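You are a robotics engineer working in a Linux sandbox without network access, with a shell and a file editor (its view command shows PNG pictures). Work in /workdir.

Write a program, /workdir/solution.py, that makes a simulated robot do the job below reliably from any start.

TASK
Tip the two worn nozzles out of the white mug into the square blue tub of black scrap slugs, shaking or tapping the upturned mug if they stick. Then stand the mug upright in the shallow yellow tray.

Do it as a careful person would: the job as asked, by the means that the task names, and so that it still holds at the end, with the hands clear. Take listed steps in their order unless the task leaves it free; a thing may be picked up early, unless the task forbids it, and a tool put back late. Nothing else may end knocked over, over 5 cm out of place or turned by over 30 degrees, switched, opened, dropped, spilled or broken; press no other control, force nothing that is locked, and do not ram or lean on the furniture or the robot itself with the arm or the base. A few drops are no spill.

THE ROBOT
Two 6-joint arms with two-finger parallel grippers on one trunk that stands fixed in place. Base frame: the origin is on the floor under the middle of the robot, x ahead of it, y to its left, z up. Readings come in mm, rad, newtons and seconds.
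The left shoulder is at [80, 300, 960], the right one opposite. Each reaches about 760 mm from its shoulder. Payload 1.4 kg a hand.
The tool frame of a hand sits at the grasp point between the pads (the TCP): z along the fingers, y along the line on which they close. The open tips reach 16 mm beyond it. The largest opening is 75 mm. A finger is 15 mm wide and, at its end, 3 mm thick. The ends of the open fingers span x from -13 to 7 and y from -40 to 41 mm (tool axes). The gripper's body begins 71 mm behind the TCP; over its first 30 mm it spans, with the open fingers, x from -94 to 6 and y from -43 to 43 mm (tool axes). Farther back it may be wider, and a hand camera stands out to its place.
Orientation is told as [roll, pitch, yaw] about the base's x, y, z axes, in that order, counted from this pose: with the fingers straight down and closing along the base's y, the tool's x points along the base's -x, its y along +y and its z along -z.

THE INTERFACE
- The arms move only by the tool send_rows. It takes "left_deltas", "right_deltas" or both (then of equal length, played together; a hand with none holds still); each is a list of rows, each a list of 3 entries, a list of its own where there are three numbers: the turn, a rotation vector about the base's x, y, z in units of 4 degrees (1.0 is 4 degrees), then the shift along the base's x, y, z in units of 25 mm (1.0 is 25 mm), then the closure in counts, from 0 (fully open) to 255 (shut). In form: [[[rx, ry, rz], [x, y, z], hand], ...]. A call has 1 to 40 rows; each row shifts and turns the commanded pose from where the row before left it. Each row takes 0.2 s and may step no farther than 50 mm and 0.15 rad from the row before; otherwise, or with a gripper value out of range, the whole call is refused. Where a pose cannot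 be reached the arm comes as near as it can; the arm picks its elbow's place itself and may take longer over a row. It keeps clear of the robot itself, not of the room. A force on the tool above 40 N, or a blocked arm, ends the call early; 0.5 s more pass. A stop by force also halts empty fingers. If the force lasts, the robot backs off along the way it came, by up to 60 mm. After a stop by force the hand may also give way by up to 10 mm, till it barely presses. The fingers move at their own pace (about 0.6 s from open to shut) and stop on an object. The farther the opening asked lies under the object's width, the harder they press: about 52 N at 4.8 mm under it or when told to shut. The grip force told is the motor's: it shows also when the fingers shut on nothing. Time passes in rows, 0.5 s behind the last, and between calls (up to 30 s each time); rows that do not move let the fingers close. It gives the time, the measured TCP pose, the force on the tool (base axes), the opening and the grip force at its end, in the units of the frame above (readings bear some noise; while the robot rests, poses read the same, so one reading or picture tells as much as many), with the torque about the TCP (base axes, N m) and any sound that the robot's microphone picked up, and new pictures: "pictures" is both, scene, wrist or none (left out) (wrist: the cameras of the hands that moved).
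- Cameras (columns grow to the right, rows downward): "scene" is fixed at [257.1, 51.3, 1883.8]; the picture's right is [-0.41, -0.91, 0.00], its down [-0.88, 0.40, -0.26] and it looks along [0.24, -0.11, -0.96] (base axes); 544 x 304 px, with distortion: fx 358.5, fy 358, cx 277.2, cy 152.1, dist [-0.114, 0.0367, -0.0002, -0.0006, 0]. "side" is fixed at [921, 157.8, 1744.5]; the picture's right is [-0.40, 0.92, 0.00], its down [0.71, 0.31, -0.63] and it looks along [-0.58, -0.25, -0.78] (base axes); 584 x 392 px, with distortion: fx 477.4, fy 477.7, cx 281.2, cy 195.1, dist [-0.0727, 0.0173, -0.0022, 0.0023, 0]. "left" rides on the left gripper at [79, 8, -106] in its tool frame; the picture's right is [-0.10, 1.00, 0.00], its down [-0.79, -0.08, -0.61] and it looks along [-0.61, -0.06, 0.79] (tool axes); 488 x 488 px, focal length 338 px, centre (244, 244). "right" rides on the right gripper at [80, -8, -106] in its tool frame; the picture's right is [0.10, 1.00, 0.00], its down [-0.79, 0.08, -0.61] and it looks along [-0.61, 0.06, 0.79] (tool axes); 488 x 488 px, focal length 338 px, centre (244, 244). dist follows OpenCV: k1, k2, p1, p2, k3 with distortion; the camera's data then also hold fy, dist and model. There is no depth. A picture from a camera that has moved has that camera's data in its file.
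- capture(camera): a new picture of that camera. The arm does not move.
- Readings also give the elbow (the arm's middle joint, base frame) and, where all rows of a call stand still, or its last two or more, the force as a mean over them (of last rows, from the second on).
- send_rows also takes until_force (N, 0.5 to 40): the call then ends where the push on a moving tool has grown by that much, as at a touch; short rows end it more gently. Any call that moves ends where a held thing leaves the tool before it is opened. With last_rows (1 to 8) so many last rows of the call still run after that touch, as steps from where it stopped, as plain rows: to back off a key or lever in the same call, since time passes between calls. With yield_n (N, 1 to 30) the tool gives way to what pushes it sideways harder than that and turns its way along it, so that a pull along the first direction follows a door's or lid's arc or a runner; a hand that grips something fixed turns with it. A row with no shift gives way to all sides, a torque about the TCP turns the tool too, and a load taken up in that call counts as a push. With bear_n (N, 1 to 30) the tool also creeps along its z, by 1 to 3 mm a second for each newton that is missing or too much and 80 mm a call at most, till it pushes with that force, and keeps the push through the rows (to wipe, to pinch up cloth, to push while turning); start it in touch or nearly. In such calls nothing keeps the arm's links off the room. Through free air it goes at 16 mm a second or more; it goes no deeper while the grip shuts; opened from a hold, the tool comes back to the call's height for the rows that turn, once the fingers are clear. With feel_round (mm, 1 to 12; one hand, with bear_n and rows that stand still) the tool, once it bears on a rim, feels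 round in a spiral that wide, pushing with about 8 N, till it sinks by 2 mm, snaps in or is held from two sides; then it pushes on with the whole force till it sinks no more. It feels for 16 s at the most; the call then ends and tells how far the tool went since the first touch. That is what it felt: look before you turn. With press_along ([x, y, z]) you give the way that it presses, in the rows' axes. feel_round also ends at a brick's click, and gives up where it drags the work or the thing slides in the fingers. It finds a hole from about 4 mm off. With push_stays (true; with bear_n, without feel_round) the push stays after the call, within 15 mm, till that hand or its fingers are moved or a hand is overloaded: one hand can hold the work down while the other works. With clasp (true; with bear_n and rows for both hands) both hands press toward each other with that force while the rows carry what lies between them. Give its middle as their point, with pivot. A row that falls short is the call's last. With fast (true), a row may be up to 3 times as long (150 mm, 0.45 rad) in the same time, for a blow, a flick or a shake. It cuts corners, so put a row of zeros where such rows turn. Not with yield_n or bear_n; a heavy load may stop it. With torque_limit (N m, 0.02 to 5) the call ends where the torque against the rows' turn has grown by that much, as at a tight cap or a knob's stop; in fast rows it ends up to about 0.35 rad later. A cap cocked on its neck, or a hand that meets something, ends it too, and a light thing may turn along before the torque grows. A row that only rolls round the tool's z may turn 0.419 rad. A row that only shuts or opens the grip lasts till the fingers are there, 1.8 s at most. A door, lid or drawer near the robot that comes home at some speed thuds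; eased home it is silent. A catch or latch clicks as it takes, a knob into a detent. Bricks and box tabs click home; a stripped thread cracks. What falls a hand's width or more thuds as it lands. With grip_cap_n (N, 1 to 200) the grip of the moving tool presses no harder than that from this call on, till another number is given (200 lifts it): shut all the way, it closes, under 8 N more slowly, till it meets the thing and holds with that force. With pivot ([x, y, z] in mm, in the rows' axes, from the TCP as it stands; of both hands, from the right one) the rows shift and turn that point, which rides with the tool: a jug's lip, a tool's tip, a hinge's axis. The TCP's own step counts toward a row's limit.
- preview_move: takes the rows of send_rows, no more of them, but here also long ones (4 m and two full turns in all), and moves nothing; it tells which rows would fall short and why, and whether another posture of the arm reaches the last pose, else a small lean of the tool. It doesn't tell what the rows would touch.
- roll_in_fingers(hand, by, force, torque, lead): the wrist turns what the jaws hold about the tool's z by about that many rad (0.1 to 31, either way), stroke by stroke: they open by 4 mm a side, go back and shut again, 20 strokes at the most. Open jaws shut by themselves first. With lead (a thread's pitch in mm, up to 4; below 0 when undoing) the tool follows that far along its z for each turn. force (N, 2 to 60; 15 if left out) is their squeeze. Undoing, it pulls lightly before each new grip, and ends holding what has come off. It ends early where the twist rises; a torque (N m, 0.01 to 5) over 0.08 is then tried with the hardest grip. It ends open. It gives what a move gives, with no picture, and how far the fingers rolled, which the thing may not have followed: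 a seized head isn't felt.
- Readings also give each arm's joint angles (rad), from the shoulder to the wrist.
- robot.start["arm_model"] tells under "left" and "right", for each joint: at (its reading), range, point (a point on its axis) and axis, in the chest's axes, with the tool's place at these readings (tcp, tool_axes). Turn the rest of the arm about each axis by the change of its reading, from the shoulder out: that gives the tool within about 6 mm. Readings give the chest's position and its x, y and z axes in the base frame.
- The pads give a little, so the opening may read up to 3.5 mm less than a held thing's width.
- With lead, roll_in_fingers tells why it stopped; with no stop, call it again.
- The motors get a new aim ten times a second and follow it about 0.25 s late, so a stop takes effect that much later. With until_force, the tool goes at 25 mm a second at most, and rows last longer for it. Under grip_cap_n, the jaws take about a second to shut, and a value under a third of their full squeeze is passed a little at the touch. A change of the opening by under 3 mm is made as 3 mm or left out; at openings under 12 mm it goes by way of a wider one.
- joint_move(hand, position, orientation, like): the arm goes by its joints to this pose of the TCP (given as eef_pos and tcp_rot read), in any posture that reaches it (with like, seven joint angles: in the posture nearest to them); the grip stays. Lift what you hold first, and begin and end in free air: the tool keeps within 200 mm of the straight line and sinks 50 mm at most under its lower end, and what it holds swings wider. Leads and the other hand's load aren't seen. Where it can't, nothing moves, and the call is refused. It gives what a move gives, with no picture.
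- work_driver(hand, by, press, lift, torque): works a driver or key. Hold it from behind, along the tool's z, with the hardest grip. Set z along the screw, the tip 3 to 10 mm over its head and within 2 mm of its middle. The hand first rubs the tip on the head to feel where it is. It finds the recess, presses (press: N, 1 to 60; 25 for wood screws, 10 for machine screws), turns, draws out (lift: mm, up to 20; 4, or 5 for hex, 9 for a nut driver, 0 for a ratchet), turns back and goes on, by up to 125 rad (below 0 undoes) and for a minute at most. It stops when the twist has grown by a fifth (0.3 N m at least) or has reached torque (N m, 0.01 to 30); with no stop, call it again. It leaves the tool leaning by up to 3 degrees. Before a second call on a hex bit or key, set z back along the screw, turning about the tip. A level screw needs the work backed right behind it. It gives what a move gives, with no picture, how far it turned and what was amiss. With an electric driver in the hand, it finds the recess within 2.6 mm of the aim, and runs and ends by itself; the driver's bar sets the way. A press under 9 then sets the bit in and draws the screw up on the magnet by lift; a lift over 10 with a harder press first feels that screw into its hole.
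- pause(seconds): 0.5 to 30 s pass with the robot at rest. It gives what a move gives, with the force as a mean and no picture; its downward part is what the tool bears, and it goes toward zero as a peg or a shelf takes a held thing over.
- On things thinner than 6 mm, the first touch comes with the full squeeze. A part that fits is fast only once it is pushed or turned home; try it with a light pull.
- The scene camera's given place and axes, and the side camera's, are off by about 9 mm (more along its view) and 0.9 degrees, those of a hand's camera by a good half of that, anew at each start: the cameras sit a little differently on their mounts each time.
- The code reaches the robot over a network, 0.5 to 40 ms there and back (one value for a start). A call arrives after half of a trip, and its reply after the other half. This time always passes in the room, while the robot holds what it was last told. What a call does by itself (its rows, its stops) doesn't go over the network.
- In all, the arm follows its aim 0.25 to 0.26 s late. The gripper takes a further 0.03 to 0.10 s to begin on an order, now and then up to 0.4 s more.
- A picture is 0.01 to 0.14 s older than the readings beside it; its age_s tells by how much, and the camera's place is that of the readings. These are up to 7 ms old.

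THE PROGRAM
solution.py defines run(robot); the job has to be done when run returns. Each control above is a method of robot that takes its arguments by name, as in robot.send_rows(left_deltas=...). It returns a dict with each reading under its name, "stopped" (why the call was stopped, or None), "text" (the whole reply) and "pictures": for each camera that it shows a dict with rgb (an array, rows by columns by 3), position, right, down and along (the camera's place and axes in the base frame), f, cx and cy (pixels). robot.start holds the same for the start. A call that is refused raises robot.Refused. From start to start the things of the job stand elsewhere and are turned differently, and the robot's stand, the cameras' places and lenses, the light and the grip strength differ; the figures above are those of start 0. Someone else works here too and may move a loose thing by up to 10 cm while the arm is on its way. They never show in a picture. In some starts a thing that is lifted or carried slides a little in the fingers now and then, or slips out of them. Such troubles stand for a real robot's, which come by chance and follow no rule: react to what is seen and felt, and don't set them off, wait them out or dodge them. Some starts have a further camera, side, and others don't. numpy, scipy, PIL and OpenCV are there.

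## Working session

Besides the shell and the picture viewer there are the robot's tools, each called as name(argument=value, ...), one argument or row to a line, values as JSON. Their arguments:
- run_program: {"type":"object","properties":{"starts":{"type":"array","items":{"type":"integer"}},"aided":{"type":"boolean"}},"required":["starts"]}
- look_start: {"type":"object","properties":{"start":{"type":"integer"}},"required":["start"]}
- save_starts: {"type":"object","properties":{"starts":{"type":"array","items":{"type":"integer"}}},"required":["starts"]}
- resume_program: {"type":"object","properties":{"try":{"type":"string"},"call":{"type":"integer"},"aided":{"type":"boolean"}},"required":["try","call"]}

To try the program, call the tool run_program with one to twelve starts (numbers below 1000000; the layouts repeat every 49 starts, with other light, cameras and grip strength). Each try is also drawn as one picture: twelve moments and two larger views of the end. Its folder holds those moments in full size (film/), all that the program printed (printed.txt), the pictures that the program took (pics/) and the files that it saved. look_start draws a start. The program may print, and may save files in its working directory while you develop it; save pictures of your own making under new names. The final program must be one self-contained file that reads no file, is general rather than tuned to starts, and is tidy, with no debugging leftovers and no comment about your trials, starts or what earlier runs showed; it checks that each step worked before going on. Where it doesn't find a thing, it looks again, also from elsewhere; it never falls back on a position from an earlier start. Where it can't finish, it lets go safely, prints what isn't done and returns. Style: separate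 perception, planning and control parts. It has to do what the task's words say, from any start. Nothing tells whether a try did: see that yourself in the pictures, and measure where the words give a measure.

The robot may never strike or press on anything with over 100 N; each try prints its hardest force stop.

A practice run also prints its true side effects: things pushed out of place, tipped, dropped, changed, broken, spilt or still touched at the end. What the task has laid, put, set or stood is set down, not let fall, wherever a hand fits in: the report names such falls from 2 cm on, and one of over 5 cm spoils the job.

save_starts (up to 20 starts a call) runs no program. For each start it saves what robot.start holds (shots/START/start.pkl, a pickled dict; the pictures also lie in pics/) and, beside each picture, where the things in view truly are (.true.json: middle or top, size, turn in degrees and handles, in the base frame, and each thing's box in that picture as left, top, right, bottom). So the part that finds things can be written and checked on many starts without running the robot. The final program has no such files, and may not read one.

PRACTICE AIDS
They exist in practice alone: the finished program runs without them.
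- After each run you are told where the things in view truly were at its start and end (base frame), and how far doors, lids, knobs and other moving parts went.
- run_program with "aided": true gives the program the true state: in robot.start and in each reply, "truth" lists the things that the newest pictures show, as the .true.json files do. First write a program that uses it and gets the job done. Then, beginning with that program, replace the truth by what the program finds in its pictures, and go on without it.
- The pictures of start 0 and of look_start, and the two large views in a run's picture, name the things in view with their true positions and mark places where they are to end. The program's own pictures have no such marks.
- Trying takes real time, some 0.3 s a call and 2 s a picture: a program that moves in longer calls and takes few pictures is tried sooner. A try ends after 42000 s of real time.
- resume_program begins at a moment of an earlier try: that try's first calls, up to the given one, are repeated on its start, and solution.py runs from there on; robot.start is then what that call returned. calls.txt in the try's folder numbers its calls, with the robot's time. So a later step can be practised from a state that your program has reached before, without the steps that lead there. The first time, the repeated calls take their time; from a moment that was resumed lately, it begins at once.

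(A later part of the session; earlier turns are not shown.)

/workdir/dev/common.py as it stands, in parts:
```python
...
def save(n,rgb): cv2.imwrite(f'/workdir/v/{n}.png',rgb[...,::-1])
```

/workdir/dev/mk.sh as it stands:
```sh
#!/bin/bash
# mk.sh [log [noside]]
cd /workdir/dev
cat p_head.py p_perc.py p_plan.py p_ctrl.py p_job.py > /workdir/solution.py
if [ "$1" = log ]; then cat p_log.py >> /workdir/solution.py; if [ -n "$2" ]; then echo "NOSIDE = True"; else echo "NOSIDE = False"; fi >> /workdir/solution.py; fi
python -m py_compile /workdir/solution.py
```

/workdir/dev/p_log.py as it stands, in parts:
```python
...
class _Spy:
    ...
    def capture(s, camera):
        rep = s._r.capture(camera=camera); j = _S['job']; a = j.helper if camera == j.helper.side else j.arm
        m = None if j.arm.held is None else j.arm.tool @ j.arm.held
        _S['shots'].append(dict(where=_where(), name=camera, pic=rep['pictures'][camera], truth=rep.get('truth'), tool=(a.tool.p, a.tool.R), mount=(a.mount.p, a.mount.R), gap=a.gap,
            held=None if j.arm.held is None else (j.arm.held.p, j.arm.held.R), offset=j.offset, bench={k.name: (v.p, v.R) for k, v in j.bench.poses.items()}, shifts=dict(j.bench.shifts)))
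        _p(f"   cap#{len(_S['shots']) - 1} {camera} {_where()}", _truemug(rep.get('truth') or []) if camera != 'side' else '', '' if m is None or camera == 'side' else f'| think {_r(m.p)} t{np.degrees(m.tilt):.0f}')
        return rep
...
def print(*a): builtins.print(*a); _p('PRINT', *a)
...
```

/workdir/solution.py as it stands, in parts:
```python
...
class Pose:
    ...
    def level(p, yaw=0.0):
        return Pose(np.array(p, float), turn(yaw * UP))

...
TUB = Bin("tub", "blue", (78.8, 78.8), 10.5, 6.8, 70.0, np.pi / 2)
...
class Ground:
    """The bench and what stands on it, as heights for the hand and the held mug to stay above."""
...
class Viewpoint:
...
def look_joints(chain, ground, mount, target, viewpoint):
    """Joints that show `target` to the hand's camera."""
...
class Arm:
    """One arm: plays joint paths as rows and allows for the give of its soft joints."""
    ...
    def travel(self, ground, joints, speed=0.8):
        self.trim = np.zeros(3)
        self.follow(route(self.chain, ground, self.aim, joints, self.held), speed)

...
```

run_program(
  starts=[40,41,42,43,44,45,46,47,48],
)

```text
start 40: the program ran to its end; ended at 109 s after 65 calls; force stops 0; side effects: none; picture: runs/034_start40/film.png
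truly, at the start (base frame, mm): mug middle [502.0, 269.0, 907.0], turned 180.0 degrees; slug tub middle [548.0, -128.0, 895.0], turned -79.0 degrees; flush nozzle middle [535.0, 269.0, 877.0], turned -90.0 degrees; flush nozzle middle [505.0, 269.0, 877.0], turned -90.0 degrees; count tray top [496.0, 142.0, 864.0], turned -84.0 degrees; cross slug middle [509.0, -150.0, 871.0], turned -166.0 degrees; round slug middle [540.0, -171.0, 871.0], turned -144.0 degrees; spline slug middle [508.0, -115.0, 885.0], turned -18.0 degrees; square slug middle [541.0, -131.0, 871.0], turned 84.0 degrees; oval slug middle [570.0, -153.0, 871.0], turned -172.0 degrees; wire cutter three length handwheel middle [327.0, 90.0, 787.0], turned to 0.0 degrees (shut 0.0, open 360.0); counting tray middle [496.0, 142.0, 875.0], turned -84.0 degrees; hexagon slug middle [527.0, -88.0, 871.0], turned 95.0 degrees; round slug middle [560.0, -100.0, 871.0], turned 26.0 degrees; star slug middle [587.0, -119.0, 871.0], turned 98.0 degrees; shop rag middle [650.0, -360.0, 687.0], its own corners [[563.0, -281.0, 686.0], [562.0, -441.0, 686.0], [739.0, -449.0, 686.0], [738.0, -272.0, 686.0]], 99% lying open
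truly, at the end (base frame, mm): mug middle [477.0, 151.0, 911.0], turned 160.0 degrees; slug tub middle [548.0, -128.0, 895.0], turned -79.0 degrees; flush nozzle middle [619.0, -166.0, 873.0], turned -16.0 degrees; flush nozzle middle [544.0, -125.0, 886.0], turned 166.0 degrees; cross slug middle [509.0, -150.0, 871.0], turned -166.0 degrees; round slug middle [540.0, -171.0, 871.0], turned -144.0 degrees; counting tray middle [496.0, 142.0, 875.0], turned -84.0 degrees; spline slug middle [507.0, -115.0, 885.0], turned -18.0 degrees; square slug middle [541.0, -131.0, 871.0], turned 84.0 degrees; oval slug middle [570.0, -153.0, 871.0], turned -172.0 degrees
truly, parts that move: wire cutter three length handwheel turns from 0 (shut) to 360 (open) degrees: 0 at the start, 0 to 0 on the way, 0 at the end; wire cutter three toggle clamp turns from 0 (shut) to 72 (open) degrees: -0 at the start, -0 to -0 on the way, -0 at the end; wire cutter three clamp arm turns from 0 (shut) to 72 (open) degrees: 1 at the start, 1 to 1 on the way, 1 at the end; wire cutter three clamp pad slides from 0 (shut) to 2 (open) mm: -0 at the start, -0 to -0 on the way, -0 at the end
Done: both nozzles are in the tub and the mug stands in the tray.

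start 41: the program ran to its end; ended at 314 s after 149 calls; force stops 0; side effects: none; picture: runs/034_start41/film.png
truly, at the start (base frame, mm): mug middle [500.0, 160.0, 907.0], turned 180.0 degrees; slug tub middle [559.0, -166.0, 895.0], turned 132.0 degrees; flush nozzle middle [533.0, 160.0, 877.0], turned -90.0 degrees; flush nozzle middle [503.0, 160.0, 877.0], turned -90.0 degrees; count tray top [518.0, 25.0, 864.0], turned -90.0 degrees; star slug middle [530.0, -194.0, 871.0], turned -51.0 degrees; oval slug middle [527.0, -156.0, 871.0], turned 39.0 degrees; round slug middle [563.0, -196.0, 871.0], turned -123.0 degrees; square slug middle [563.0, -160.0, 871.0], turned -65.0 degrees; round slug middle [544.0, -125.0, 871.0], turned 67.0 degrees; hexagon slug middle [598.0, -190.0, 871.0], turned -54.0 degrees; spline slug middle [600.0, -156.0, 885.0], turned -167.0 degrees; cross slug middle [581.0, -127.0, 871.0], turned 45.0 degrees; wire cutter three length handwheel middle [377.0, 40.0, 787.0], turned to 0.0 degrees (shut 0.0, open 360.0); counting tray middle [518.0, 25.0, 875.0], turned -90.0 degrees; shop rag middle [700.0, -410.0, 687.0], its own corners [[613.0, -331.0, 686.0], [612.0, -491.0, 686.0], [789.0, -499.0, 686.0], [788.0, -322.0, 686.0]], 99% lying open
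truly, at the end (base frame, mm): mug middle [497.0, 35.0, 911.0], turned 159.0 degrees; slug tub middle [559.0, -166.0, 895.0], turned 132.0 degrees; flush nozzle middle [560.0, -87.0, 901.0], turned -172.0 degrees; count tray top [518.0, 25.0, 864.0], turned -90.0 degrees; star slug middle [530.0, -194.0, 871.0], turned -51.0 degrees; round slug middle [563.0, -196.0, 871.0], turned -123.0 degrees; oval slug middle [527.0, -156.0, 871.0], turned 39.0 degrees; square slug middle [563.0, -160.0, 871.0], turned -65.0 degrees; hexagon slug middle [598.0, -190.0, 871.0], turned -54.0 degrees
truly, parts that move: wire cutter three length handwheel turns from 0 (shut) to 360 (open) degrees: 0 at the start, 0 to 0 on the way, 0 at the end; wire cutter three toggle clamp turns from 0 (shut) to 72 (open) degrees: -0 at the start, -0 to -0 on the way, -0 at the end; wire cutter three clamp arm turns from 0 (shut) to 72 (open) degrees: 1 at the start, 1 to 1 on the way, 1 at the end; wire cutter three clamp pad slides from 0 (shut) to 2 (open) mm: -0 at the start, -0 to -0 on the way, -0 at the end
Not done: 1 of the 2 nozzles seen in the tub.

start 42: the program ran to its end; ended at 116 s after 69 calls; force stops 0; side effects: none; picture: runs/034_start42/film.png
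truly, at the start (base frame, mm): mug middle [368.0, 160.0, 907.0], turned 180.0 degrees; slug tub middle [412.0, -173.0, 895.0], turned -125.0 degrees; flush nozzle middle [401.0, 160.0, 877.0], turned -90.0 degrees; flush nozzle middle [371.0, 160.0, 877.0], turned -90.0 degrees; count tray top [488.0, 24.0, 864.0], turned -84.0 degrees; star slug middle [446.0, -195.0, 871.0], turned 52.0 degrees; oval slug middle [410.0, -206.0, 871.0], turned 142.0 degrees; round slug middle [440.0, -162.0, 871.0], turned -19.0 degrees; square slug middle [405.0, -170.0, 871.0], turned 39.0 degrees; round slug middle [376.0, -198.0, 871.0], turned 171.0 degrees; hexagon slug middle [426.0, -130.0, 871.0], turned 50.0 degrees; cross slug middle [369.0, -161.0, 871.0], turned 149.0 degrees; spline slug middle [393.0, -135.0, 885.0], turned -64.0 degrees; clover slug middle [391.0, -135.0, 871.0], turned -57.0 degrees; shop rag middle [600.0, -410.0, 687.0], its own corners [[513.0, -331.0, 686.0], [512.0, -491.0, 686.0], [689.0, -499.0, 686.0], [688.0, -322.0, 686.0]], 99% lying open; counting tray middle [488.0, 24.0, 875.0], turned -84.0 degrees
truly, at the end (base frame, mm): mug middle [477.0, 31.0, 911.0], turned 171.0 degrees; slug tub middle [412.0, -173.0, 895.0], turned -125.0 degrees; flush nozzle middle [472.0, -182.0, 873.0], turned 139.0 degrees; flush nozzle middle [392.0, -229.0, 873.0], turned 69.0 degrees; count tray top [488.0, 24.0, 864.0], turned -84.0 degrees; round slug middle [376.0, -198.0, 871.0], turned 171.0 degrees; oval slug middle [410.0, -206.0, 871.0], turned 142.0 degrees; star slug middle [446.0, -195.0, 871.0], turned 52.0 degrees; cross slug middle [369.0, -161.0, 871.0], turned 149.0 degrees; square slug middle [405.0, -170.0, 871.0], turned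 39.0 degrees; round slug middle [440.0, -162.0, 871.0], turned -19.0 degrees; spline slug middle [393.0, -135.0, 885.0], turned -64.0 degrees; clover slug middle [391.0, -135.0, 871.0], turned -57.0 degrees; hexagon slug middle [426.0, -130.0, 871.0], turned 50.0 degrees
truly, parts that move: wire cutter three toggle clamp turns from 0 (shut) to 72 (open) degrees: -0 at the start, -0 to -0 on the way, -0 at the end; wire cutter three length handwheel turns from 0 (shut) to 360 (open) degrees: 0 at the start, 0 to 0 on the way, 0 at the end; wire cutter three clamp arm turns from 0 (shut) to 72 (open) degrees: 1 at the start, 1 to 1 on the way, 1 at the end; wire cutter three clamp pad slides from 0 (shut) to 2 (open) mm: -0 at the start, -0 to -0 on the way, -0 at the end
Done: both nozzles are in the tub and the mug stands in the tray.

start 43: the program ran to its end; ended at 113 s after 65 calls; force stops 0; side effects: none; picture: runs/034_start43/film.png
truly, at the start (base frame, mm): mug middle [502.0, 98.0, 907.0], turned 180.0 degrees; slug tub middle [491.0, -208.0, 895.0], turned 86.0 degrees; flush nozzle middle [535.0, 98.0, 877.0], turned -90.0 degrees; flush nozzle middle [505.0, 98.0, 877.0], turned -90.0 degrees; count tray top [541.0, -36.0, 864.0], turned -91.0 degrees; star slug middle [451.0, -207.0, 871.0], turned -97.0 degrees; round slug middle [473.0, -232.0, 871.0], turned -169.0 degrees; hexagon slug middle [501.0, -252.0, 871.0], turned -99.0 degrees; oval slug middle [476.0, -179.0, 871.0], turned -7.0 degrees; square slug middle [498.0, -207.0, 871.0], turned -110.0 degrees; spline slug middle [527.0, -231.0, 885.0], turned 147.0 degrees; clover slug middle [529.0, -230.0, 871.0], turned 154.0 degrees; round slug middle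 [509.0, -168.0, 871.0], turned 21.0 degrees; cross slug middle [534.0, -197.0, 871.0], turned -1.0 degrees; wire cutter three length handwheel middle [327.0, 40.0, 787.0], turned to 0.0 degrees (shut 0.0, open 360.0); counting tray middle [541.0, -36.0, 875.0], turned -91.0 degrees
truly, at the end (base frame, mm): mug middle [526.0, -33.0, 911.0], turned 175.0 degrees; slug tub middle [491.0, -208.0, 895.0], turned 86.0 degrees; flush nozzle middle [556.0, -156.0, 873.0], turned -14.0 degrees; flush nozzle middle [434.0, -189.0, 873.0], turned 1.0 degrees; round slug middle [473.0, -232.0, 871.0], turned -169.0 degrees; hexagon slug middle [501.0, -252.0, 871.0], turned -99.0 degrees; star slug middle [451.0, -207.0, 871.0], turned -97.0 degrees; spline slug middle [527.0, -231.0, 885.0], turned 147.0 degrees; square slug middle [498.0, -207.0, 871.0], turned -110.0 degrees; clover slug middle [529.0, -230.0, 871.0], turned 154.0 degrees; oval slug middle [475.0, -179.0, 871.0], turned -7.0 degrees; cross slug middle [534.0, -197.0, 871.0], turned -1.0 degrees; round slug middle [509.0, -168.0, 871.0], turned 21.0 degrees
truly, parts that move: wire cutter three length handwheel turns from 0 (shut) to 360 (open) degrees: 0 at the start, 0 to 0 on the way, 0 at the end; wire cutter three toggle clamp turns from 0 (shut) to 72 (open) degrees: -0 at the start, -0 to -0 on the way, -0 at the end; wire cutter three clamp arm turns from 0 (shut) to 72 (open) degrees: 1 at the start, 1 to 1 on the way, 1 at the end; wire cutter three clamp pad slides from 0 (shut) to 2 (open) mm: -0 at the start, -0 to -0 on the way, -0 at the end
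Done: both nozzles are in the tub and the mug stands in the tray.

start 44: the program ran to its end; ended at 112 s after 66 calls; force stops 0; side effects: none; picture: runs/034_start44/film.png
truly, at the start (base frame, mm): mug middle [502.0, 168.0, 907.0], turned 180.0 degrees; slug tub middle [501.0, -217.0, 895.0], turned -35.0 degrees; flush nozzle middle [535.0, 168.0, 877.0], turned -90.0 degrees; flush nozzle middle [505.0, 168.0, 877.0], turned -90.0 degrees; count tray top [520.0, 33.0, 864.0], turned -90.0 degrees; spline slug middle [463.0, -236.0, 885.0], turned 26.0 degrees; hexagon slug middle [458.0, -203.0, 871.0], turned 140.0 degrees; cross slug middle [488.0, -260.0, 871.0], turned -122.0 degrees; square slug middle [498.0, -224.0, 871.0], turned 128.0 degrees; round slug middle [490.0, -189.0, 871.0], turned 70.0 degrees; round slug middle [525.0, -253.0, 871.0], turned -100.0 degrees; oval slug middle [534.0, -219.0, 871.0], turned -128.0 degrees; star slug middle [523.0, -183.0, 871.0], turned 142.0 degrees; counting tray middle [520.0, 33.0, 875.0], turned -90.0 degrees; wire cutter three length handwheel middle [327.0, -10.0, 787.0], turned to 0.0 degrees (shut 0.0, open 360.0); shop rag middle [650.0, -460.0, 687.0], its own corners [[563.0, -381.0, 686.0], [562.0, -541.0, 686.0], [739.0, -549.0, 686.0], [738.0, -372.0, 686.0]], 99% lying open
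truly, at the end (base frame, mm): mug middle [505.0, 43.0, 911.0], turned 161.0 degrees; slug tub middle [501.0, -217.0, 895.0], turned -35.0 degrees; flush nozzle middle [484.0, -160.0, 873.0], turned -150.0 degrees; flush nozzle middle [558.0, -186.0, 873.0], turned 163.0 degrees; count tray top [520.0, 33.0, 864.0], turned -90.0 degrees; spline slug middle [463.0, -236.0, 885.0], turned 26.0 degrees; cross slug middle [488.0, -260.0, 871.0], turned -122.0 degrees; hexagon slug middle [458.0, -203.0, 871.0], turned 140.0 degrees; round slug middle [525.0, -253.0, 871.0], turned -100.0 degrees; square slug middle [498.0, -224.0, 871.0], turned 128.0 degrees; round slug middle [490.0, -189.0, 871.0], turned 70.0 degrees; oval slug middle [534.0, -219.0, 871.0], turned -128.0 degrees; star slug middle [523.0, -183.0, 871.0], turned 142.0 degrees
truly, parts that move: wire cutter three length handwheel turns from 0 (shut) to 360 (open) degrees: 0 at the start, 0 to 0 on the way, 0 at the end; wire cutter three toggle clamp turns from 0 (shut) to 72 (open) degrees: -0 at the start, -0 to -0 on the way, -0 at the end; wire cutter three clamp arm turns from 0 (shut) to 72 (open) degrees: 1 at the start, 1 to 1 on the way, 1 at the end; wire cutter three clamp pad slides from 0 (shut) to 2 (open) mm: -0 at the start, -0 to -0 on the way, -0 at the end
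Done: both nozzles are in the tub and the mug stands in the tray.

start 45: the program ran to its end; ended at 112 s after 65 calls; force stops 0; side effects: none; picture: runs/034_start45/film.png
truly, at the start (base frame, mm): mug middle [502.0, 179.0, 907.0], turned 180.0 degrees; slug tub middle [500.0, -145.0, 895.0], turned -64.0 degrees; flush nozzle middle [535.0, 179.0, 877.0], turned -90.0 degrees; flush nozzle middle [505.0, 179.0, 877.0], turned -90.0 degrees; count tray top [520.0, 44.0, 864.0], turned -90.0 degrees; cross slug middle [468.0, -177.0, 871.0], turned -151.0 degrees; spline slug middle [458.0, -143.0, 885.0], turned -3.0 degrees; round slug middle [504.0, -189.0, 871.0], turned -129.0 degrees; wire cutter three length handwheel middle [327.0, 90.0, 787.0], turned to 0.0 degrees (shut 0.0, open 360.0); square slug middle [494.0, -150.0, 871.0], turned 100.0 degrees; hexagon slug middle [469.0, -112.0, 871.0], turned 111.0 degrees; oval slug middle [528.0, -163.0, 871.0], turned -157.0 degrees; round slug middle [504.0, -115.0, 871.0], turned 41.0 degrees; counting tray middle [520.0, 44.0, 875.0], turned -90.0 degrees; star slug middle [535.0, -126.0, 871.0], turned 113.0 degrees; shop rag middle [650.0, -360.0, 687.0], its own corners [[563.0, -281.0, 686.0], [562.0, -441.0, 686.0], [739.0, -449.0, 686.0], [738.0, -272.0, 686.0]], 99% lying open
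truly, at the end (base frame, mm): mug middle [503.0, 54.0, 911.0], turned 163.0 degrees; slug tub middle [500.0, -145.0, 895.0], turned -64.0 degrees; flush nozzle middle [558.0, -178.0, 873.0], turned -122.0 degrees; cross slug middle [468.0, -177.0, 871.0], turned -151.0 degrees; round slug middle [504.0, -189.0, 871.0], turned -129.0 degrees; spline slug middle [458.0, -143.0, 885.0], turned -3.0 degrees; square slug middle [494.0, -150.0, 871.0], turned 100.0 degrees; oval slug middle [528.0, -163.0, 871.0], turned -157.0 degrees; hexagon slug middle [469.0, -112.0, 871.0], turned 111.0 degrees; round slug middle [504.0, -115.0, 871.0], turned 41.0 degrees; star slug middle [535.0, -126.0, 871.0], turned 113.0 degrees
truly, parts that move: wire cutter three length handwheel turns from 0 (shut) to 360 (open) degrees: 0 at the start, 0 to 0 on the way, 0 at the end; wire cutter three toggle clamp turns from 0 (shut) to 72 (open) degrees: -0 at the start, -0 to -0 on the way, -0 at the end; wire cutter three clamp arm turns from 0 (shut) to 72 (open) degrees: 1 at the start, 1 to 1 on the way, 1 at the end; wire cutter three clamp pad slides from 0 (shut) to 2 (open) mm: -0 at the start, -0 to -0 on the way, -0 at the end
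Done: both nozzles are in the tub and the mug stands in the tray.

start 46: the program ran to its end; ended at 116 s after 69 calls; force stops 0; side effects: none; picture: runs/034_start46/film.png
truly, at the start (base frame, mm): mug middle [502.0, 36.0, 907.0], turned 180.0 degrees; slug tub middle [530.0, -254.0, 895.0], turned -90.0 degrees; flush nozzle middle [535.0, 36.0, 877.0], turned -90.0 degrees; flush nozzle middle [505.0, 36.0, 877.0], turned -90.0 degrees; count tray top [520.0, -99.0, 864.0], turned -90.0 degrees; cross slug middle [488.0, -268.0, 871.0], turned -177.0 degrees; spline slug middle [493.0, -234.0, 885.0], turned -29.0 degrees; round slug middle [514.0, -295.0, 871.0], turned -155.0 degrees; square slug middle [523.0, -256.0, 871.0], turned 73.0 degrees; hexagon slug middle [517.0, -210.0, 871.0], turned 85.0 degrees; oval slug middle [547.0, -282.0, 871.0], turned 177.0 degrees; round slug middle [547.0, -229.0, 871.0], turned 15.0 degrees; star slug middle [570.0, -252.0, 871.0], turned 87.0 degrees; counting tray middle [520.0, -99.0, 875.0], turned -90.0 degrees; wire cutter three length handwheel middle [327.0, -10.0, 787.0], turned to -0.0 degrees (shut 0.0, open 360.0); shop rag middle [650.0, -460.0, 687.0], its own corners [[563.0, -381.0, 686.0], [562.0, -541.0, 686.0], [739.0, -549.0, 686.0], [738.0, -372.0, 686.0]], 99% lying open
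truly, at the end (base frame, mm): mug middle [488.0, -79.0, 911.0], turned 152.0 degrees; slug tub middle [530.0, -254.0, 895.0], turned -90.0 degrees; flush nozzle middle [591.0, -310.0, 873.0], turned 16.0 degrees; flush nozzle middle [496.0, -193.0, 873.0], turned -168.0 degrees; count tray top [520.0, -99.0, 864.0], turned -90.0 degrees; cross slug middle [488.0, -268.0, 871.0], turned -177.0 degrees; round slug middle [514.0, -295.0, 871.0], turned -155.0 degrees; spline slug middle [492.0, -234.0, 885.0], turned -29.0 degrees; square slug middle [523.0, -256.0, 871.0], turned 74.0 degrees; oval slug middle [547.0, -282.0, 871.0], turned 177.0 degrees; hexagon slug middle [517.0, -210.0, 871.0], turned 85.0 degrees; round slug middle [547.0, -229.0, 871.0], turned 15.0 degrees; star slug middle [570.0, -252.0, 871.0], turned 87.0 degrees
truly, parts that move: wire cutter three length handwheel turns from 0 (shut) to 360 (open) degrees: -0 at the start, -0 to -0 on the way, 0 at the end; wire cutter three toggle clamp turns from 0 (shut) to 72 (open) degrees: -0 at the start, -0 to -0 on the way, -0 at the end; wire cutter three clamp arm turns from 0 (shut) to 72 (open) degrees: 1 at the start, 1 to 1 on the way, 1 at the end; wire cutter three clamp pad slides from 0 (shut) to 2 (open) mm: -0 at the start, -0 to -0 on the way, -0 at the end
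Done: both nozzles are in the tub and the mug stands in the tray.

start 47: the program ran to its end; ended at 110 s after 66 calls; force stops 0; side effects: none; picture: runs/034_start47/film.png
truly, at the start (base frame, mm): mug middle [452.0, 295.0, 907.0], turned 180.0 degrees; slug tub middle [449.0, -129.0, 895.0], turned -114.0 degrees; flush nozzle middle [485.0, 295.0, 877.0], turned -90.0 degrees; flush nozzle middle [455.0, 295.0, 877.0], turned -90.0 degrees; count tray top [470.0, 160.0, 864.0], turned -90.0 degrees; round slug middle [418.0, -160.0, 871.0], turned -179.0 degrees; oval slug middle [453.0, -162.0, 871.0], turned 153.0 degrees; cross slug middle [405.0, -125.0, 871.0], turned 159.0 degrees; star slug middle [486.0, -144.0, 871.0], turned 63.0 degrees; square slug middle [442.0, -128.0, 871.0], turned 50.0 degrees; round slug middle [474.0, -113.0, 871.0], turned -9.0 degrees; spline slug middle [423.0, -95.0, 885.0], turned -53.0 degrees; counting tray middle [470.0, 160.0, 875.0], turned -90.0 degrees; hexagon slug middle [455.0, -84.0, 871.0], turned 61.0 degrees; wire cutter three length handwheel middle [277.0, 40.0, 787.0], turned to 0.0 degrees (shut 0.0, open 360.0); shop rag middle [600.0, -410.0, 687.0], its own corners [[513.0, -331.0, 686.0], [512.0, -491.0, 686.0], [689.0, -499.0, 686.0], [688.0, -322.0, 686.0]], 99% lying open
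truly, at the end (base frame, mm): mug middle [455.0, 172.0, 911.0], turned 158.0 degrees; slug tub middle [449.0, -129.0, 895.0], turned -114.0 degrees; flush nozzle middle [519.0, -91.0, 873.0], turned 3.0 degrees; flush nozzle middle [373.0, -151.0, 873.0], turned 20.0 degrees; round slug middle [418.0, -160.0, 871.0], turned -179.0 degrees; oval slug middle [453.0, -162.0, 871.0], turned 153.0 degrees; cross slug middle [404.0, -125.0, 871.0], turned 159.0 degrees; counting tray middle [470.0, 160.0, 875.0], turned -90.0 degrees; square slug middle [442.0, -128.0, 871.0], turned 50.0 degrees; star slug middle [486.0, -144.0, 871.0], turned 63.0 degrees; spline slug middle [423.0, -95.0, 885.0], turned -53.0 degrees; round slug middle [474.0, -113.0, 871.0], turned -9.0 degrees; hexagon slug middle [455.0, -84.0, 871.0], turned 61.0 degrees
truly, parts that move: wire cutter three length handwheel turns from 0 (shut) to 360 (open) degrees: 0 at the start, 0 to 0 on the way, 0 at the end; wire cutter three toggle clamp turns from 0 (shut) to 72 (open) degrees: -0 at the start, -0 to -0 on the way, -0 at the end; wire cutter three clamp arm turns from 0 (shut) to 72 (open) degrees: 1 at the start, 1 to 1 on the way, 1 at the end; wire cutter three clamp pad slides from 0 (shut) to 2 (open) mm: -0 at the start, -0 to -0 on the way, -0 at the end
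Done: both nozzles are in the tub and the mug stands in the tray.

start 48: the program ran to its end; ended at 112 s after 65 calls; force stops 0; side effects: none; picture: runs/034_start48/film.png
truly, at the start (base frame, mm): mug middle [502.0, 110.0, 907.0], turned 180.0 degrees; slug tub middle [530.0, -180.0, 895.0], turned -90.0 degrees; flush nozzle middle [535.0, 110.0, 877.0], turned -90.0 degrees; flush nozzle middle [505.0, 110.0, 877.0], turned -90.0 degrees; count tray top [503.0, -18.0, 864.0], turned 91.0 degrees; cross slug middle [488.0, -194.0, 871.0], turned -177.0 degrees; round slug middle [514.0, -221.0, 871.0], turned -155.0 degrees; spline slug middle [493.0, -160.0, 885.0], turned -29.0 degrees; square slug middle [523.0, -182.0, 871.0], turned 73.0 degrees; oval slug middle [547.0, -208.0, 871.0], turned 177.0 degrees; hexagon slug middle [517.0, -136.0, 871.0], turned 85.0 degrees; round slug middle [547.0, -155.0, 871.0], turned 15.0 degrees; star slug middle [570.0, -178.0, 871.0], turned 87.0 degrees; wire cutter three length handwheel middle [327.0, 40.0, 787.0], turned to 0.0 degrees (shut 0.0, open 360.0); counting tray middle [503.0, -18.0, 875.0], turned 91.0 degrees; shop rag middle [650.0, -410.0, 687.0], its own corners [[563.0, -331.0, 686.0], [562.0, -491.0, 686.0], [739.0, -499.0, 686.0], [738.0, -322.0, 686.0]], 99% lying open
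truly, at the end (base frame, mm): mug middle [488.0, -8.0, 911.0], turned 159.0 degrees; slug tub middle [530.0, -180.0, 895.0], turned -90.0 degrees; flush nozzle middle [579.0, -117.0, 873.0], turned -106.0 degrees; flush nozzle middle [483.0, -225.0, 873.0], turned 108.0 degrees; count tray top [503.0, -18.0, 864.0], turned 91.0 degrees; round slug middle [514.0, -221.0, 871.0], turned -155.0 degrees; cross slug middle [488.0, -194.0, 871.0], turned -177.0 degrees; spline slug middle [493.0, -160.0, 885.0], turned -29.0 degrees; oval slug middle [547.0, -208.0, 871.0], turned 177.0 degrees; square slug middle [523.0, -182.0, 871.0], turned 73.0 degrees; hexagon slug middle [517.0, -136.0, 871.0], turned 85.0 degrees; star slug middle [570.0, -178.0, 871.0], turned 87.0 degrees; round slug middle [547.0, -155.0, 871.0], turned 15.0 degrees
truly, parts that move: wire cutter three length handwheel turns from 0 (shut) to 360 (open) degrees: 0 at the start, 0 to 0 on the way, 0 at the end; wire cutter three toggle clamp turns from 0 (shut) to 72 (open) degrees: -0 at the start, -0 to -0 on the way, -0 at the end; wire cutter three clamp arm turns from 0 (shut) to 72 (open) degrees: 1 at the start, 1 to 1 on the way, 1 at the end; wire cutter three clamp pad slides from 0 (shut) to 2 (open) mm: -0 at the start, -0 to -0 on the way, -0 at the end
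Done: both nozzles are in the tub and the mug stands in the tray.
```

View /workdir/runs/034_start41/film.png

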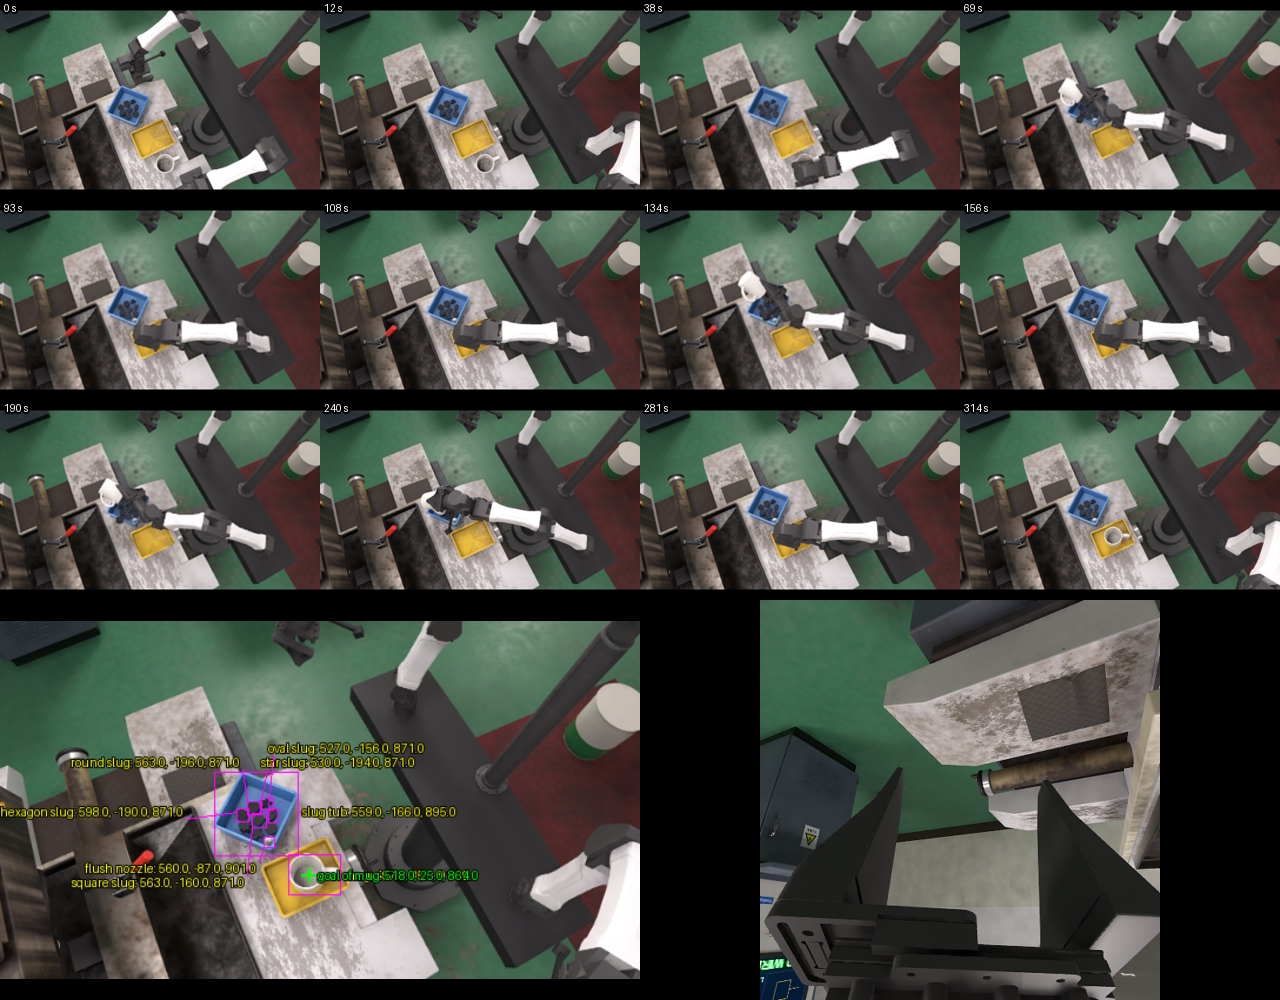

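```bash
cd /workdir/runs; ls 034_start41/pics | grep "right.png" | tr '\n' ' '; ls 034_start45/pics | grep "right.png" | tr '\n' ' '; python - <<'E'
from PIL import Image
import glob
f=sorted(glob.glob('034_start41/pics/*_right.png')); g=sorted(glob.glob('034_start45/pics/*_right.png')); h=sorted(glob.glob('031_start126/pics/*_right.png'))
L=[f[1],f[2],f[3],f[-2],g[-1],h[-1]]
W=Image.new('RGB',(488*3,488*2))
for k,x in enumerate(L): W.paste(Image.open(x).convert('RGB'),(488*(k%3),488*(k//3)))
W.save('/workdir/dev/v.png'); print(L)
E
```

```text
000_right.png 012_right.png 062_right.png 069_right.png 095_right.png 101_right.png 125_right.png 130_right.png 154_right.png 159_right.png 000_right.png 012_right.png 061_right.png ['034_start41/pics/012_right.png', '034_start41/pics/062_right.png', '034_start41/pics/069_right.png', '034_start41/pics/154_right.png', '034_start45/pics/061_right.png', '031_start126/pics/063_right.png']
```

View /workdir/dev/v.png

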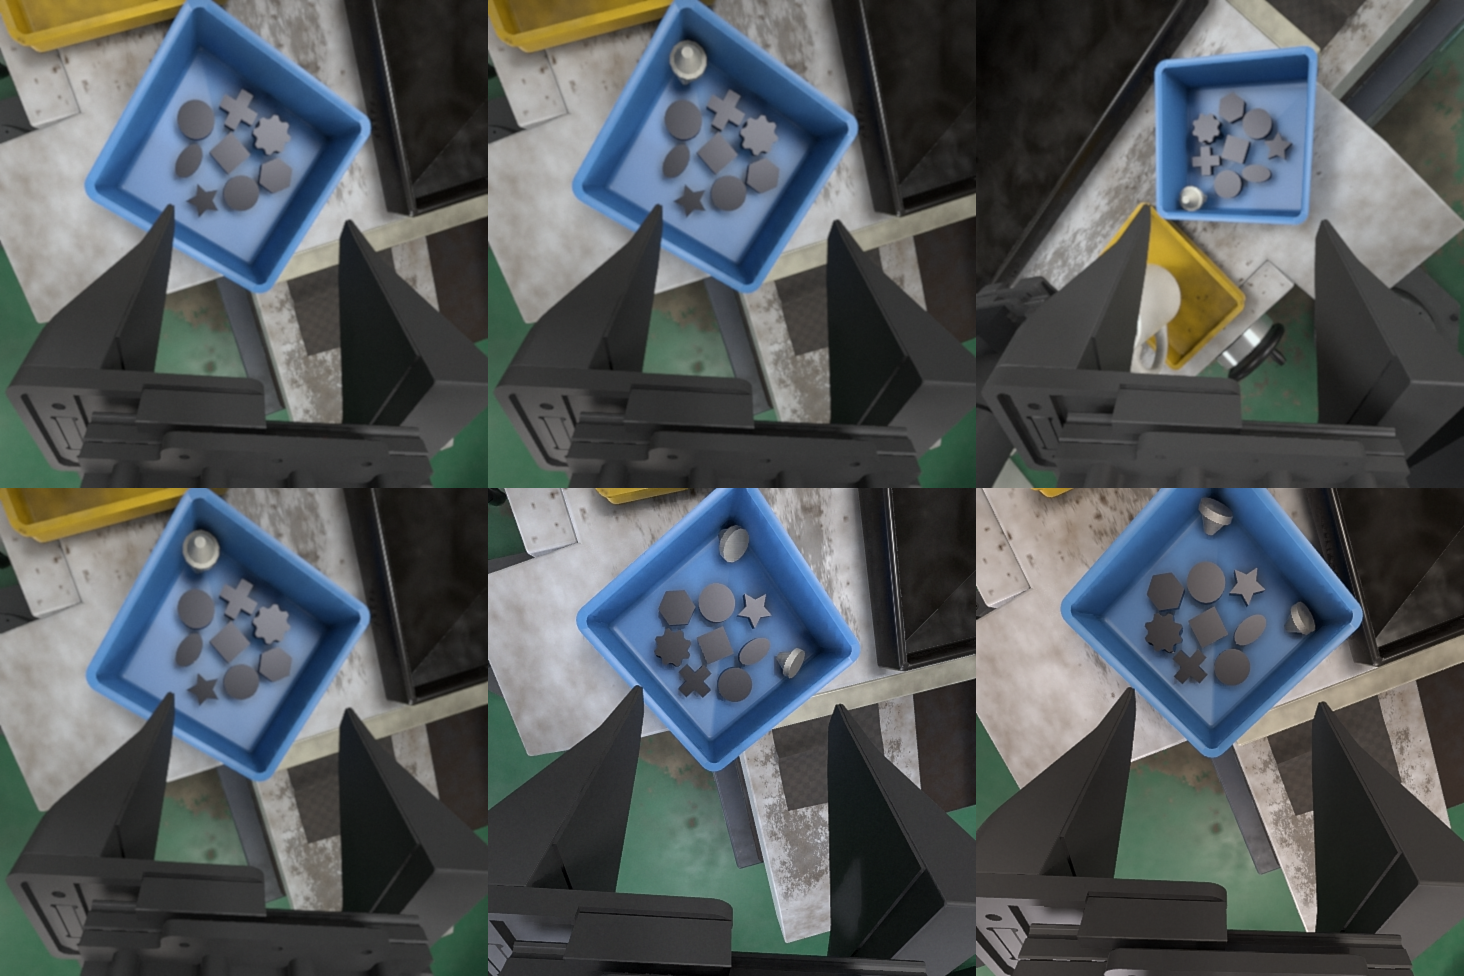

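```bash
cd /workdir/runs; python - <<'E'
from PIL import Image
import glob
d='034_start41/pics/'
W=Image.new('RGB',(1500,1000))
for k,(x,c,r) in enumerate([('062_right',(200,62),40),('095_right',(200,62),40),('154_right',(200,62),40),('069_right',(214,198),28),('159_right',(214,198),28)]):
    W.paste(Image.open(d+x+'.png').convert('RGB').crop((c[0]-r,c[1]-r,c[0]+r,c[1]+r)).resize((500,500),Image.BICUBIC),(500*(k%3),500*(k//3)))
s=sorted(glob.glob(d+'*_scene.png'))[-1]; print(s, sorted(glob.glob(d+'*_side.png'))[-1:])
W.paste(Image.open(s).convert('RGB').crop((180,120,310,250)).resize((500,500),Image.BICUBIC),(1000,500))
W.save('/workdir/dev/v.png')
E
ls 034_start41/film; ls 034_start41/pics | grep left.png | tr '\n' ' '
```

```text
034_start41/pics/173_scene.png ['034_start41/pics/174_side.png']
00_0s.png
01_12s.png
02_38s.png
03_69s.png
04_93s.png
05_108s.png
06_134s.png
07_156s.png
08_190s.png
09_240s.png
10_281s.png
11_314s.png
000_left.png 016_left.png 020_left.png 025_left.png 030_left.png 034_left.png 036_left.png 038_left.png 041_left.png 046_left.png 055_left.png 058_left.png 073_left.png 078_left.png 088_left.png 091_left.png 105_left.png 109_left.png 119_left.png 121_left.png 134_left.png 138_left.png 147_left.png 150_left.png 163_left.png 167_left.png 172_left.png 
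```

View /workdir/dev/v.png

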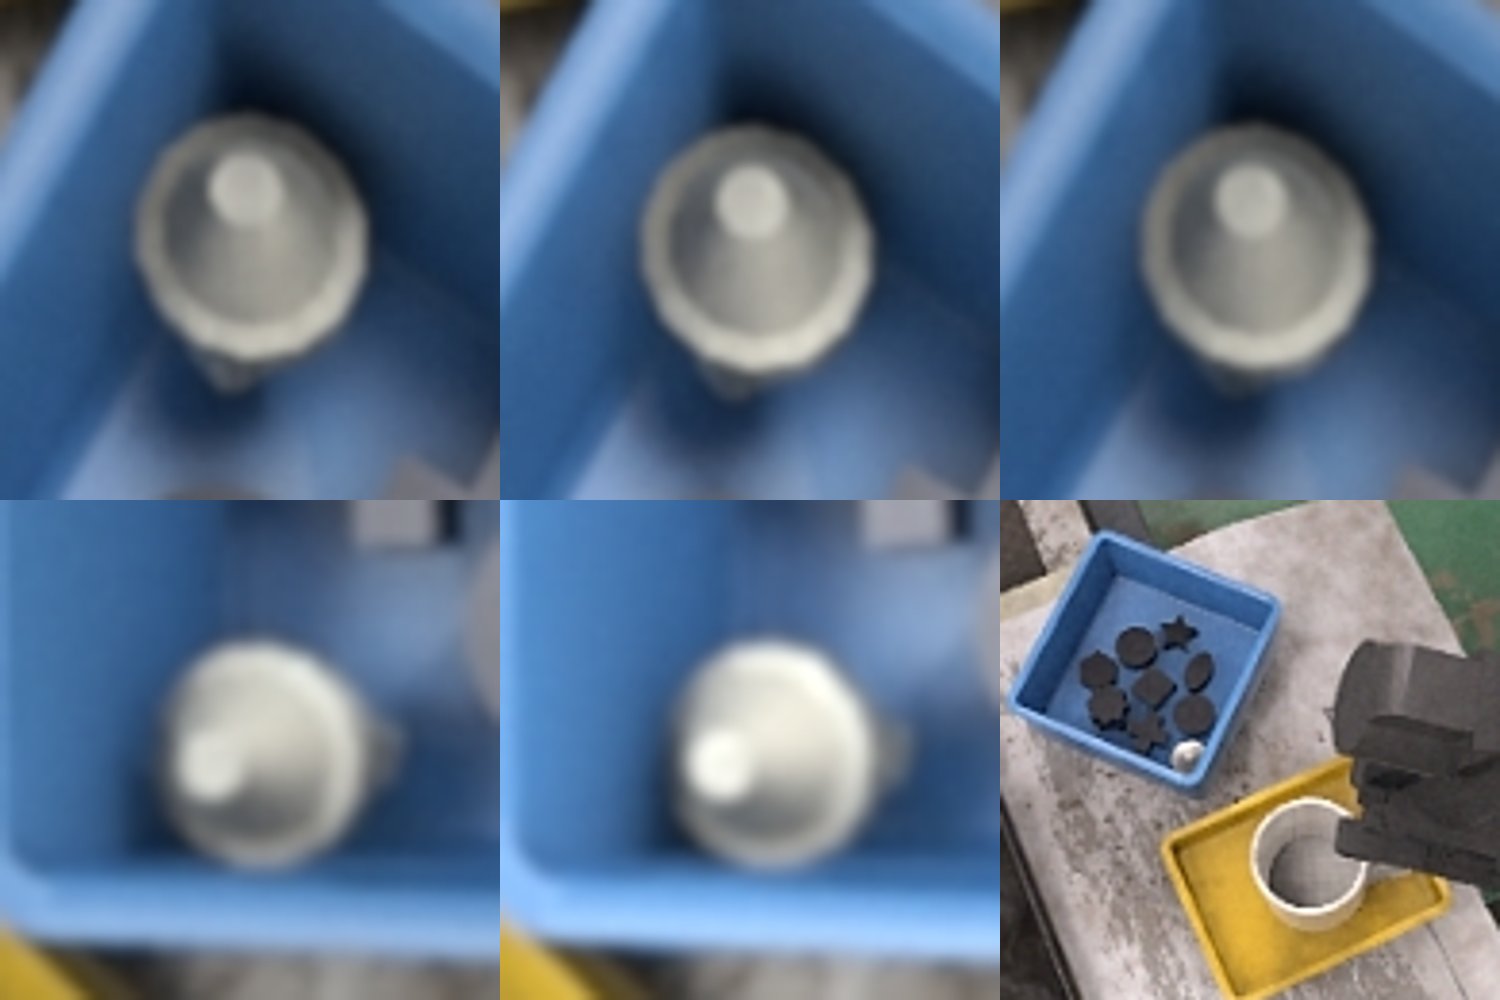

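```bash
cd /workdir/dev; cp ../solution.py final_113dd5.py; tail -2 ../runs/034_start41/calls.txt
cat >> ../solution.py <<'E'


def run(robot):
    arm = Arm(robot, "right")
    ground = Ground(860.0, {TUB: Pose.level([559, -166, 860], np.radians(132))})
    for swing in (-0.5, 0.0, 0.5):
        arm.travel(ground, look_joints(arm.chain, ground, arm.mount, np.array([560., -92, 880]), Viewpoint(300, 0.85, swing=swing)))
        reply = robot.capture(camera="right")
        print([(t["centre"]) for t in reply["truth"] if t["name"] == "flush nozzle"])
E
```

```text
148 309.1 s capture
149 314.1 s send_rows
```

resume_program(
  try="034_start41",
  call=149,
  aided=true,
)

```text
start 41: the program crashed; ended at 314 s after 0 calls; force stops 0; side effects: none; picture: runs/035_start41/film.png
truly, at the start (base frame, mm): mug middle [500.0, 160.0, 907.0], turned 180.0 degrees; slug tub middle [559.0, -166.0, 895.0], turned 132.0 degrees; flush nozzle middle [533.0, 160.0, 877.0], turned -90.0 degrees; flush nozzle middle [503.0, 160.0, 877.0], turned -90.0 degrees; count tray top [518.0, 25.0, 864.0], turned -90.0 degrees; star slug middle [530.0, -194.0, 871.0], turned -51.0 degrees; oval slug middle [527.0, -156.0, 871.0], turned 39.0 degrees; round slug middle [563.0, -196.0, 871.0], turned -123.0 degrees; square slug middle [563.0, -160.0, 871.0], turned -65.0 degrees; round slug middle [544.0, -125.0, 871.0], turned 67.0 degrees; hexagon slug middle [598.0, -190.0, 871.0], turned -54.0 degrees; spline slug middle [600.0, -156.0, 885.0], turned -167.0 degrees; cross slug middle [581.0, -127.0, 871.0], turned 45.0 degrees; wire cutter three length handwheel middle [377.0, 40.0, 787.0], turned to 0.0 degrees (shut 0.0, open 360.0); counting tray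 middle [518.0, 25.0, 875.0], turned -90.0 degrees; shop rag middle [700.0, -410.0, 687.0], its own corners [[613.0, -331.0, 686.0], [612.0, -491.0, 686.0], [789.0, -499.0, 686.0], [788.0, -322.0, 686.0]], 99% lying open
truly, at the end (base frame, mm): mug middle [497.0, 35.0, 911.0], turned 159.0 degrees; slug tub middle [559.0, -166.0, 895.0], turned 132.0 degrees; flush nozzle middle [560.0, -87.0, 901.0], turned -172.0 degrees; count tray top [518.0, 25.0, 864.0], turned -90.0 degrees; star slug middle [530.0, -194.0, 871.0], turned -51.0 degrees; round slug middle [563.0, -196.0, 871.0], turned -123.0 degrees; oval slug middle [527.0, -156.0, 871.0], turned 39.0 degrees; square slug middle [563.0, -160.0, 871.0], turned -65.0 degrees; hexagon slug middle [598.0, -190.0, 871.0], turned -54.0 degrees
truly, parts that move: wire cutter three length handwheel turns from 0 (shut) to 360 (open) degrees: 0 at the start, 0 to 0 on the way, 0 at the end; wire cutter three toggle clamp turns from 0 (shut) to 72 (open) degrees: -0 at the start, -0 to -0 on the way, -0 at the end; wire cutter three clamp arm turns from 0 (shut) to 72 (open) degrees: 1 at the start, 1 to 1 on the way, 1 at the end
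Traceback (most recent call last):
  File "solution.py", line 1366, in run
    arm = Arm(robot, "right")
  File "solution.py", line 886, in __init__
    self._view(robot.start)
    ~~~~~~~~~~^^^^^^^^^^^^^
  File "solution.py", line 903, in _view
    view = View(self.side, reply["pictures"][self.side])
                           ~~~~~~~~~~~~~~~~~^^^^^^^^^^^
KeyError: 'right'
```

```bash
cd /workdir/dev; cp final_113dd5.py ../solution.py
cat >> ../solution.py <<'E'


def run(robot):
    import pickle
    robot.start["pictures"] = robot.capture(camera="right")["pictures"]
    arm = Arm(robot, "right")
    ground = Ground(860.0, {TUB: Pose.level([559, -166, 860], np.radians(132))})
    for swing in (-0.5, 0.0, 0.5):
        arm.travel(ground, look_joints(arm.chain, ground, arm.mount, np.array([560., -92, 880]), Viewpoint(300, 0.85, swing=swing)))
        reply = robot.capture(camera="right")
        print([(t["centre"]) for t in reply["truth"] if t["name"] == "flush nozzle"])
E
```

```text
(no output)
```

resume_program(
  try="034_start41",
  call=149,
  aided=true,
)

```text
start 41: the program ran to its end; ended at 323 s after 7 calls; force stops 0; side effects: none; picture: runs/036_start41/film.png
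truly, at the start (base frame, mm): mug middle [500.0, 160.0, 907.0], turned 180.0 degrees; slug tub middle [559.0, -166.0, 895.0], turned 132.0 degrees; flush nozzle middle [533.0, 160.0, 877.0], turned -90.0 degrees; flush nozzle middle [503.0, 160.0, 877.0], turned -90.0 degrees; count tray top [518.0, 25.0, 864.0], turned -90.0 degrees; star slug middle [530.0, -194.0, 871.0], turned -51.0 degrees; oval slug middle [527.0, -156.0, 871.0], turned 39.0 degrees; round slug middle [563.0, -196.0, 871.0], turned -123.0 degrees; square slug middle [563.0, -160.0, 871.0], turned -65.0 degrees; round slug middle [544.0, -125.0, 871.0], turned 67.0 degrees; hexagon slug middle [598.0, -190.0, 871.0], turned -54.0 degrees; spline slug middle [600.0, -156.0, 885.0], turned -167.0 degrees; cross slug middle [581.0, -127.0, 871.0], turned 45.0 degrees; wire cutter three length handwheel middle [377.0, 40.0, 787.0], turned to 0.0 degrees (shut 0.0, open 360.0); counting tray middle [518.0, 25.0, 875.0], turned -90.0 degrees; shop rag middle [700.0, -410.0, 687.0], its own corners [[613.0, -331.0, 686.0], [612.0, -491.0, 686.0], [789.0, -499.0, 686.0], [788.0, -322.0, 686.0]], 99% lying open
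truly, at the end (base frame, mm): mug middle [497.0, 35.0, 911.0], turned 159.0 degrees; slug tub middle [559.0, -166.0, 895.0], turned 132.0 degrees; flush nozzle middle [560.0, -87.0, 901.0], turned -172.0 degrees; flush nozzle middle [561.0, -83.0, 877.0], turned 28.0 degrees; count tray top [518.0, 25.0, 864.0], turned -90.0 degrees; oval slug middle [527.0, -156.0, 871.0], turned 39.0 degrees; round slug middle [544.0, -125.0, 871.0], turned 67.0 degrees; star slug middle [530.0, -194.0, 871.0], turned -51.0 degrees; square slug middle [563.0, -160.0, 871.0], turned -65.0 degrees; spline slug middle [600.0, -156.0, 885.0], turned -167.0 degrees; round slug middle [563.0, -196.0, 871.0], turned -123.0 degrees; cross slug middle [581.0, -127.0, 871.0], turned 45.0 degrees; clover slug middle [601.0, -155.0, 871.0], turned -161.0 degrees; hexagon slug middle [598.0, -190.0, 871.0], turned -54.0 degrees; counting tray middle [518.0, 25.0, 875.0], turned -90.0 degrees; wire cutter three toggle clamp middle [816.0, -90.0, 1092.0], turned to -0.0 degrees (shut 0.0, open 72.0)
truly, parts that move: wire cutter three length handwheel turns from 0 (shut) to 360 (open) degrees: 0 at the start, 0 to 0 on the way, 0 at the end; wire cutter three toggle clamp turns from 0 (shut) to 72 (open) degrees: -0 at the start, -0 to -0 on the way, -0 at the end; wire cutter three clamp arm turns from 0 (shut) to 72 (open) degrees: 1 at the start, 1 to 1 on the way, 1 at the end
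[[560.0, -87.0, 901.0]]
[[560.0, -87.0, 901.0], [561.0, -83.0, 877.0]]
[[560.0, -87.0, 901.0], [561.0, -83.0, 877.0]]
```

```bash
cd /workdir/dev; ./mk.sh; md5sum ../solution.py final_113dd5.py
```

```text
113dd547fe9b68a4a17bcb2e41d5cfdf  ../solution.py
113dd547fe9b68a4a17bcb2e41d5cfdf  final_113dd5.py
```

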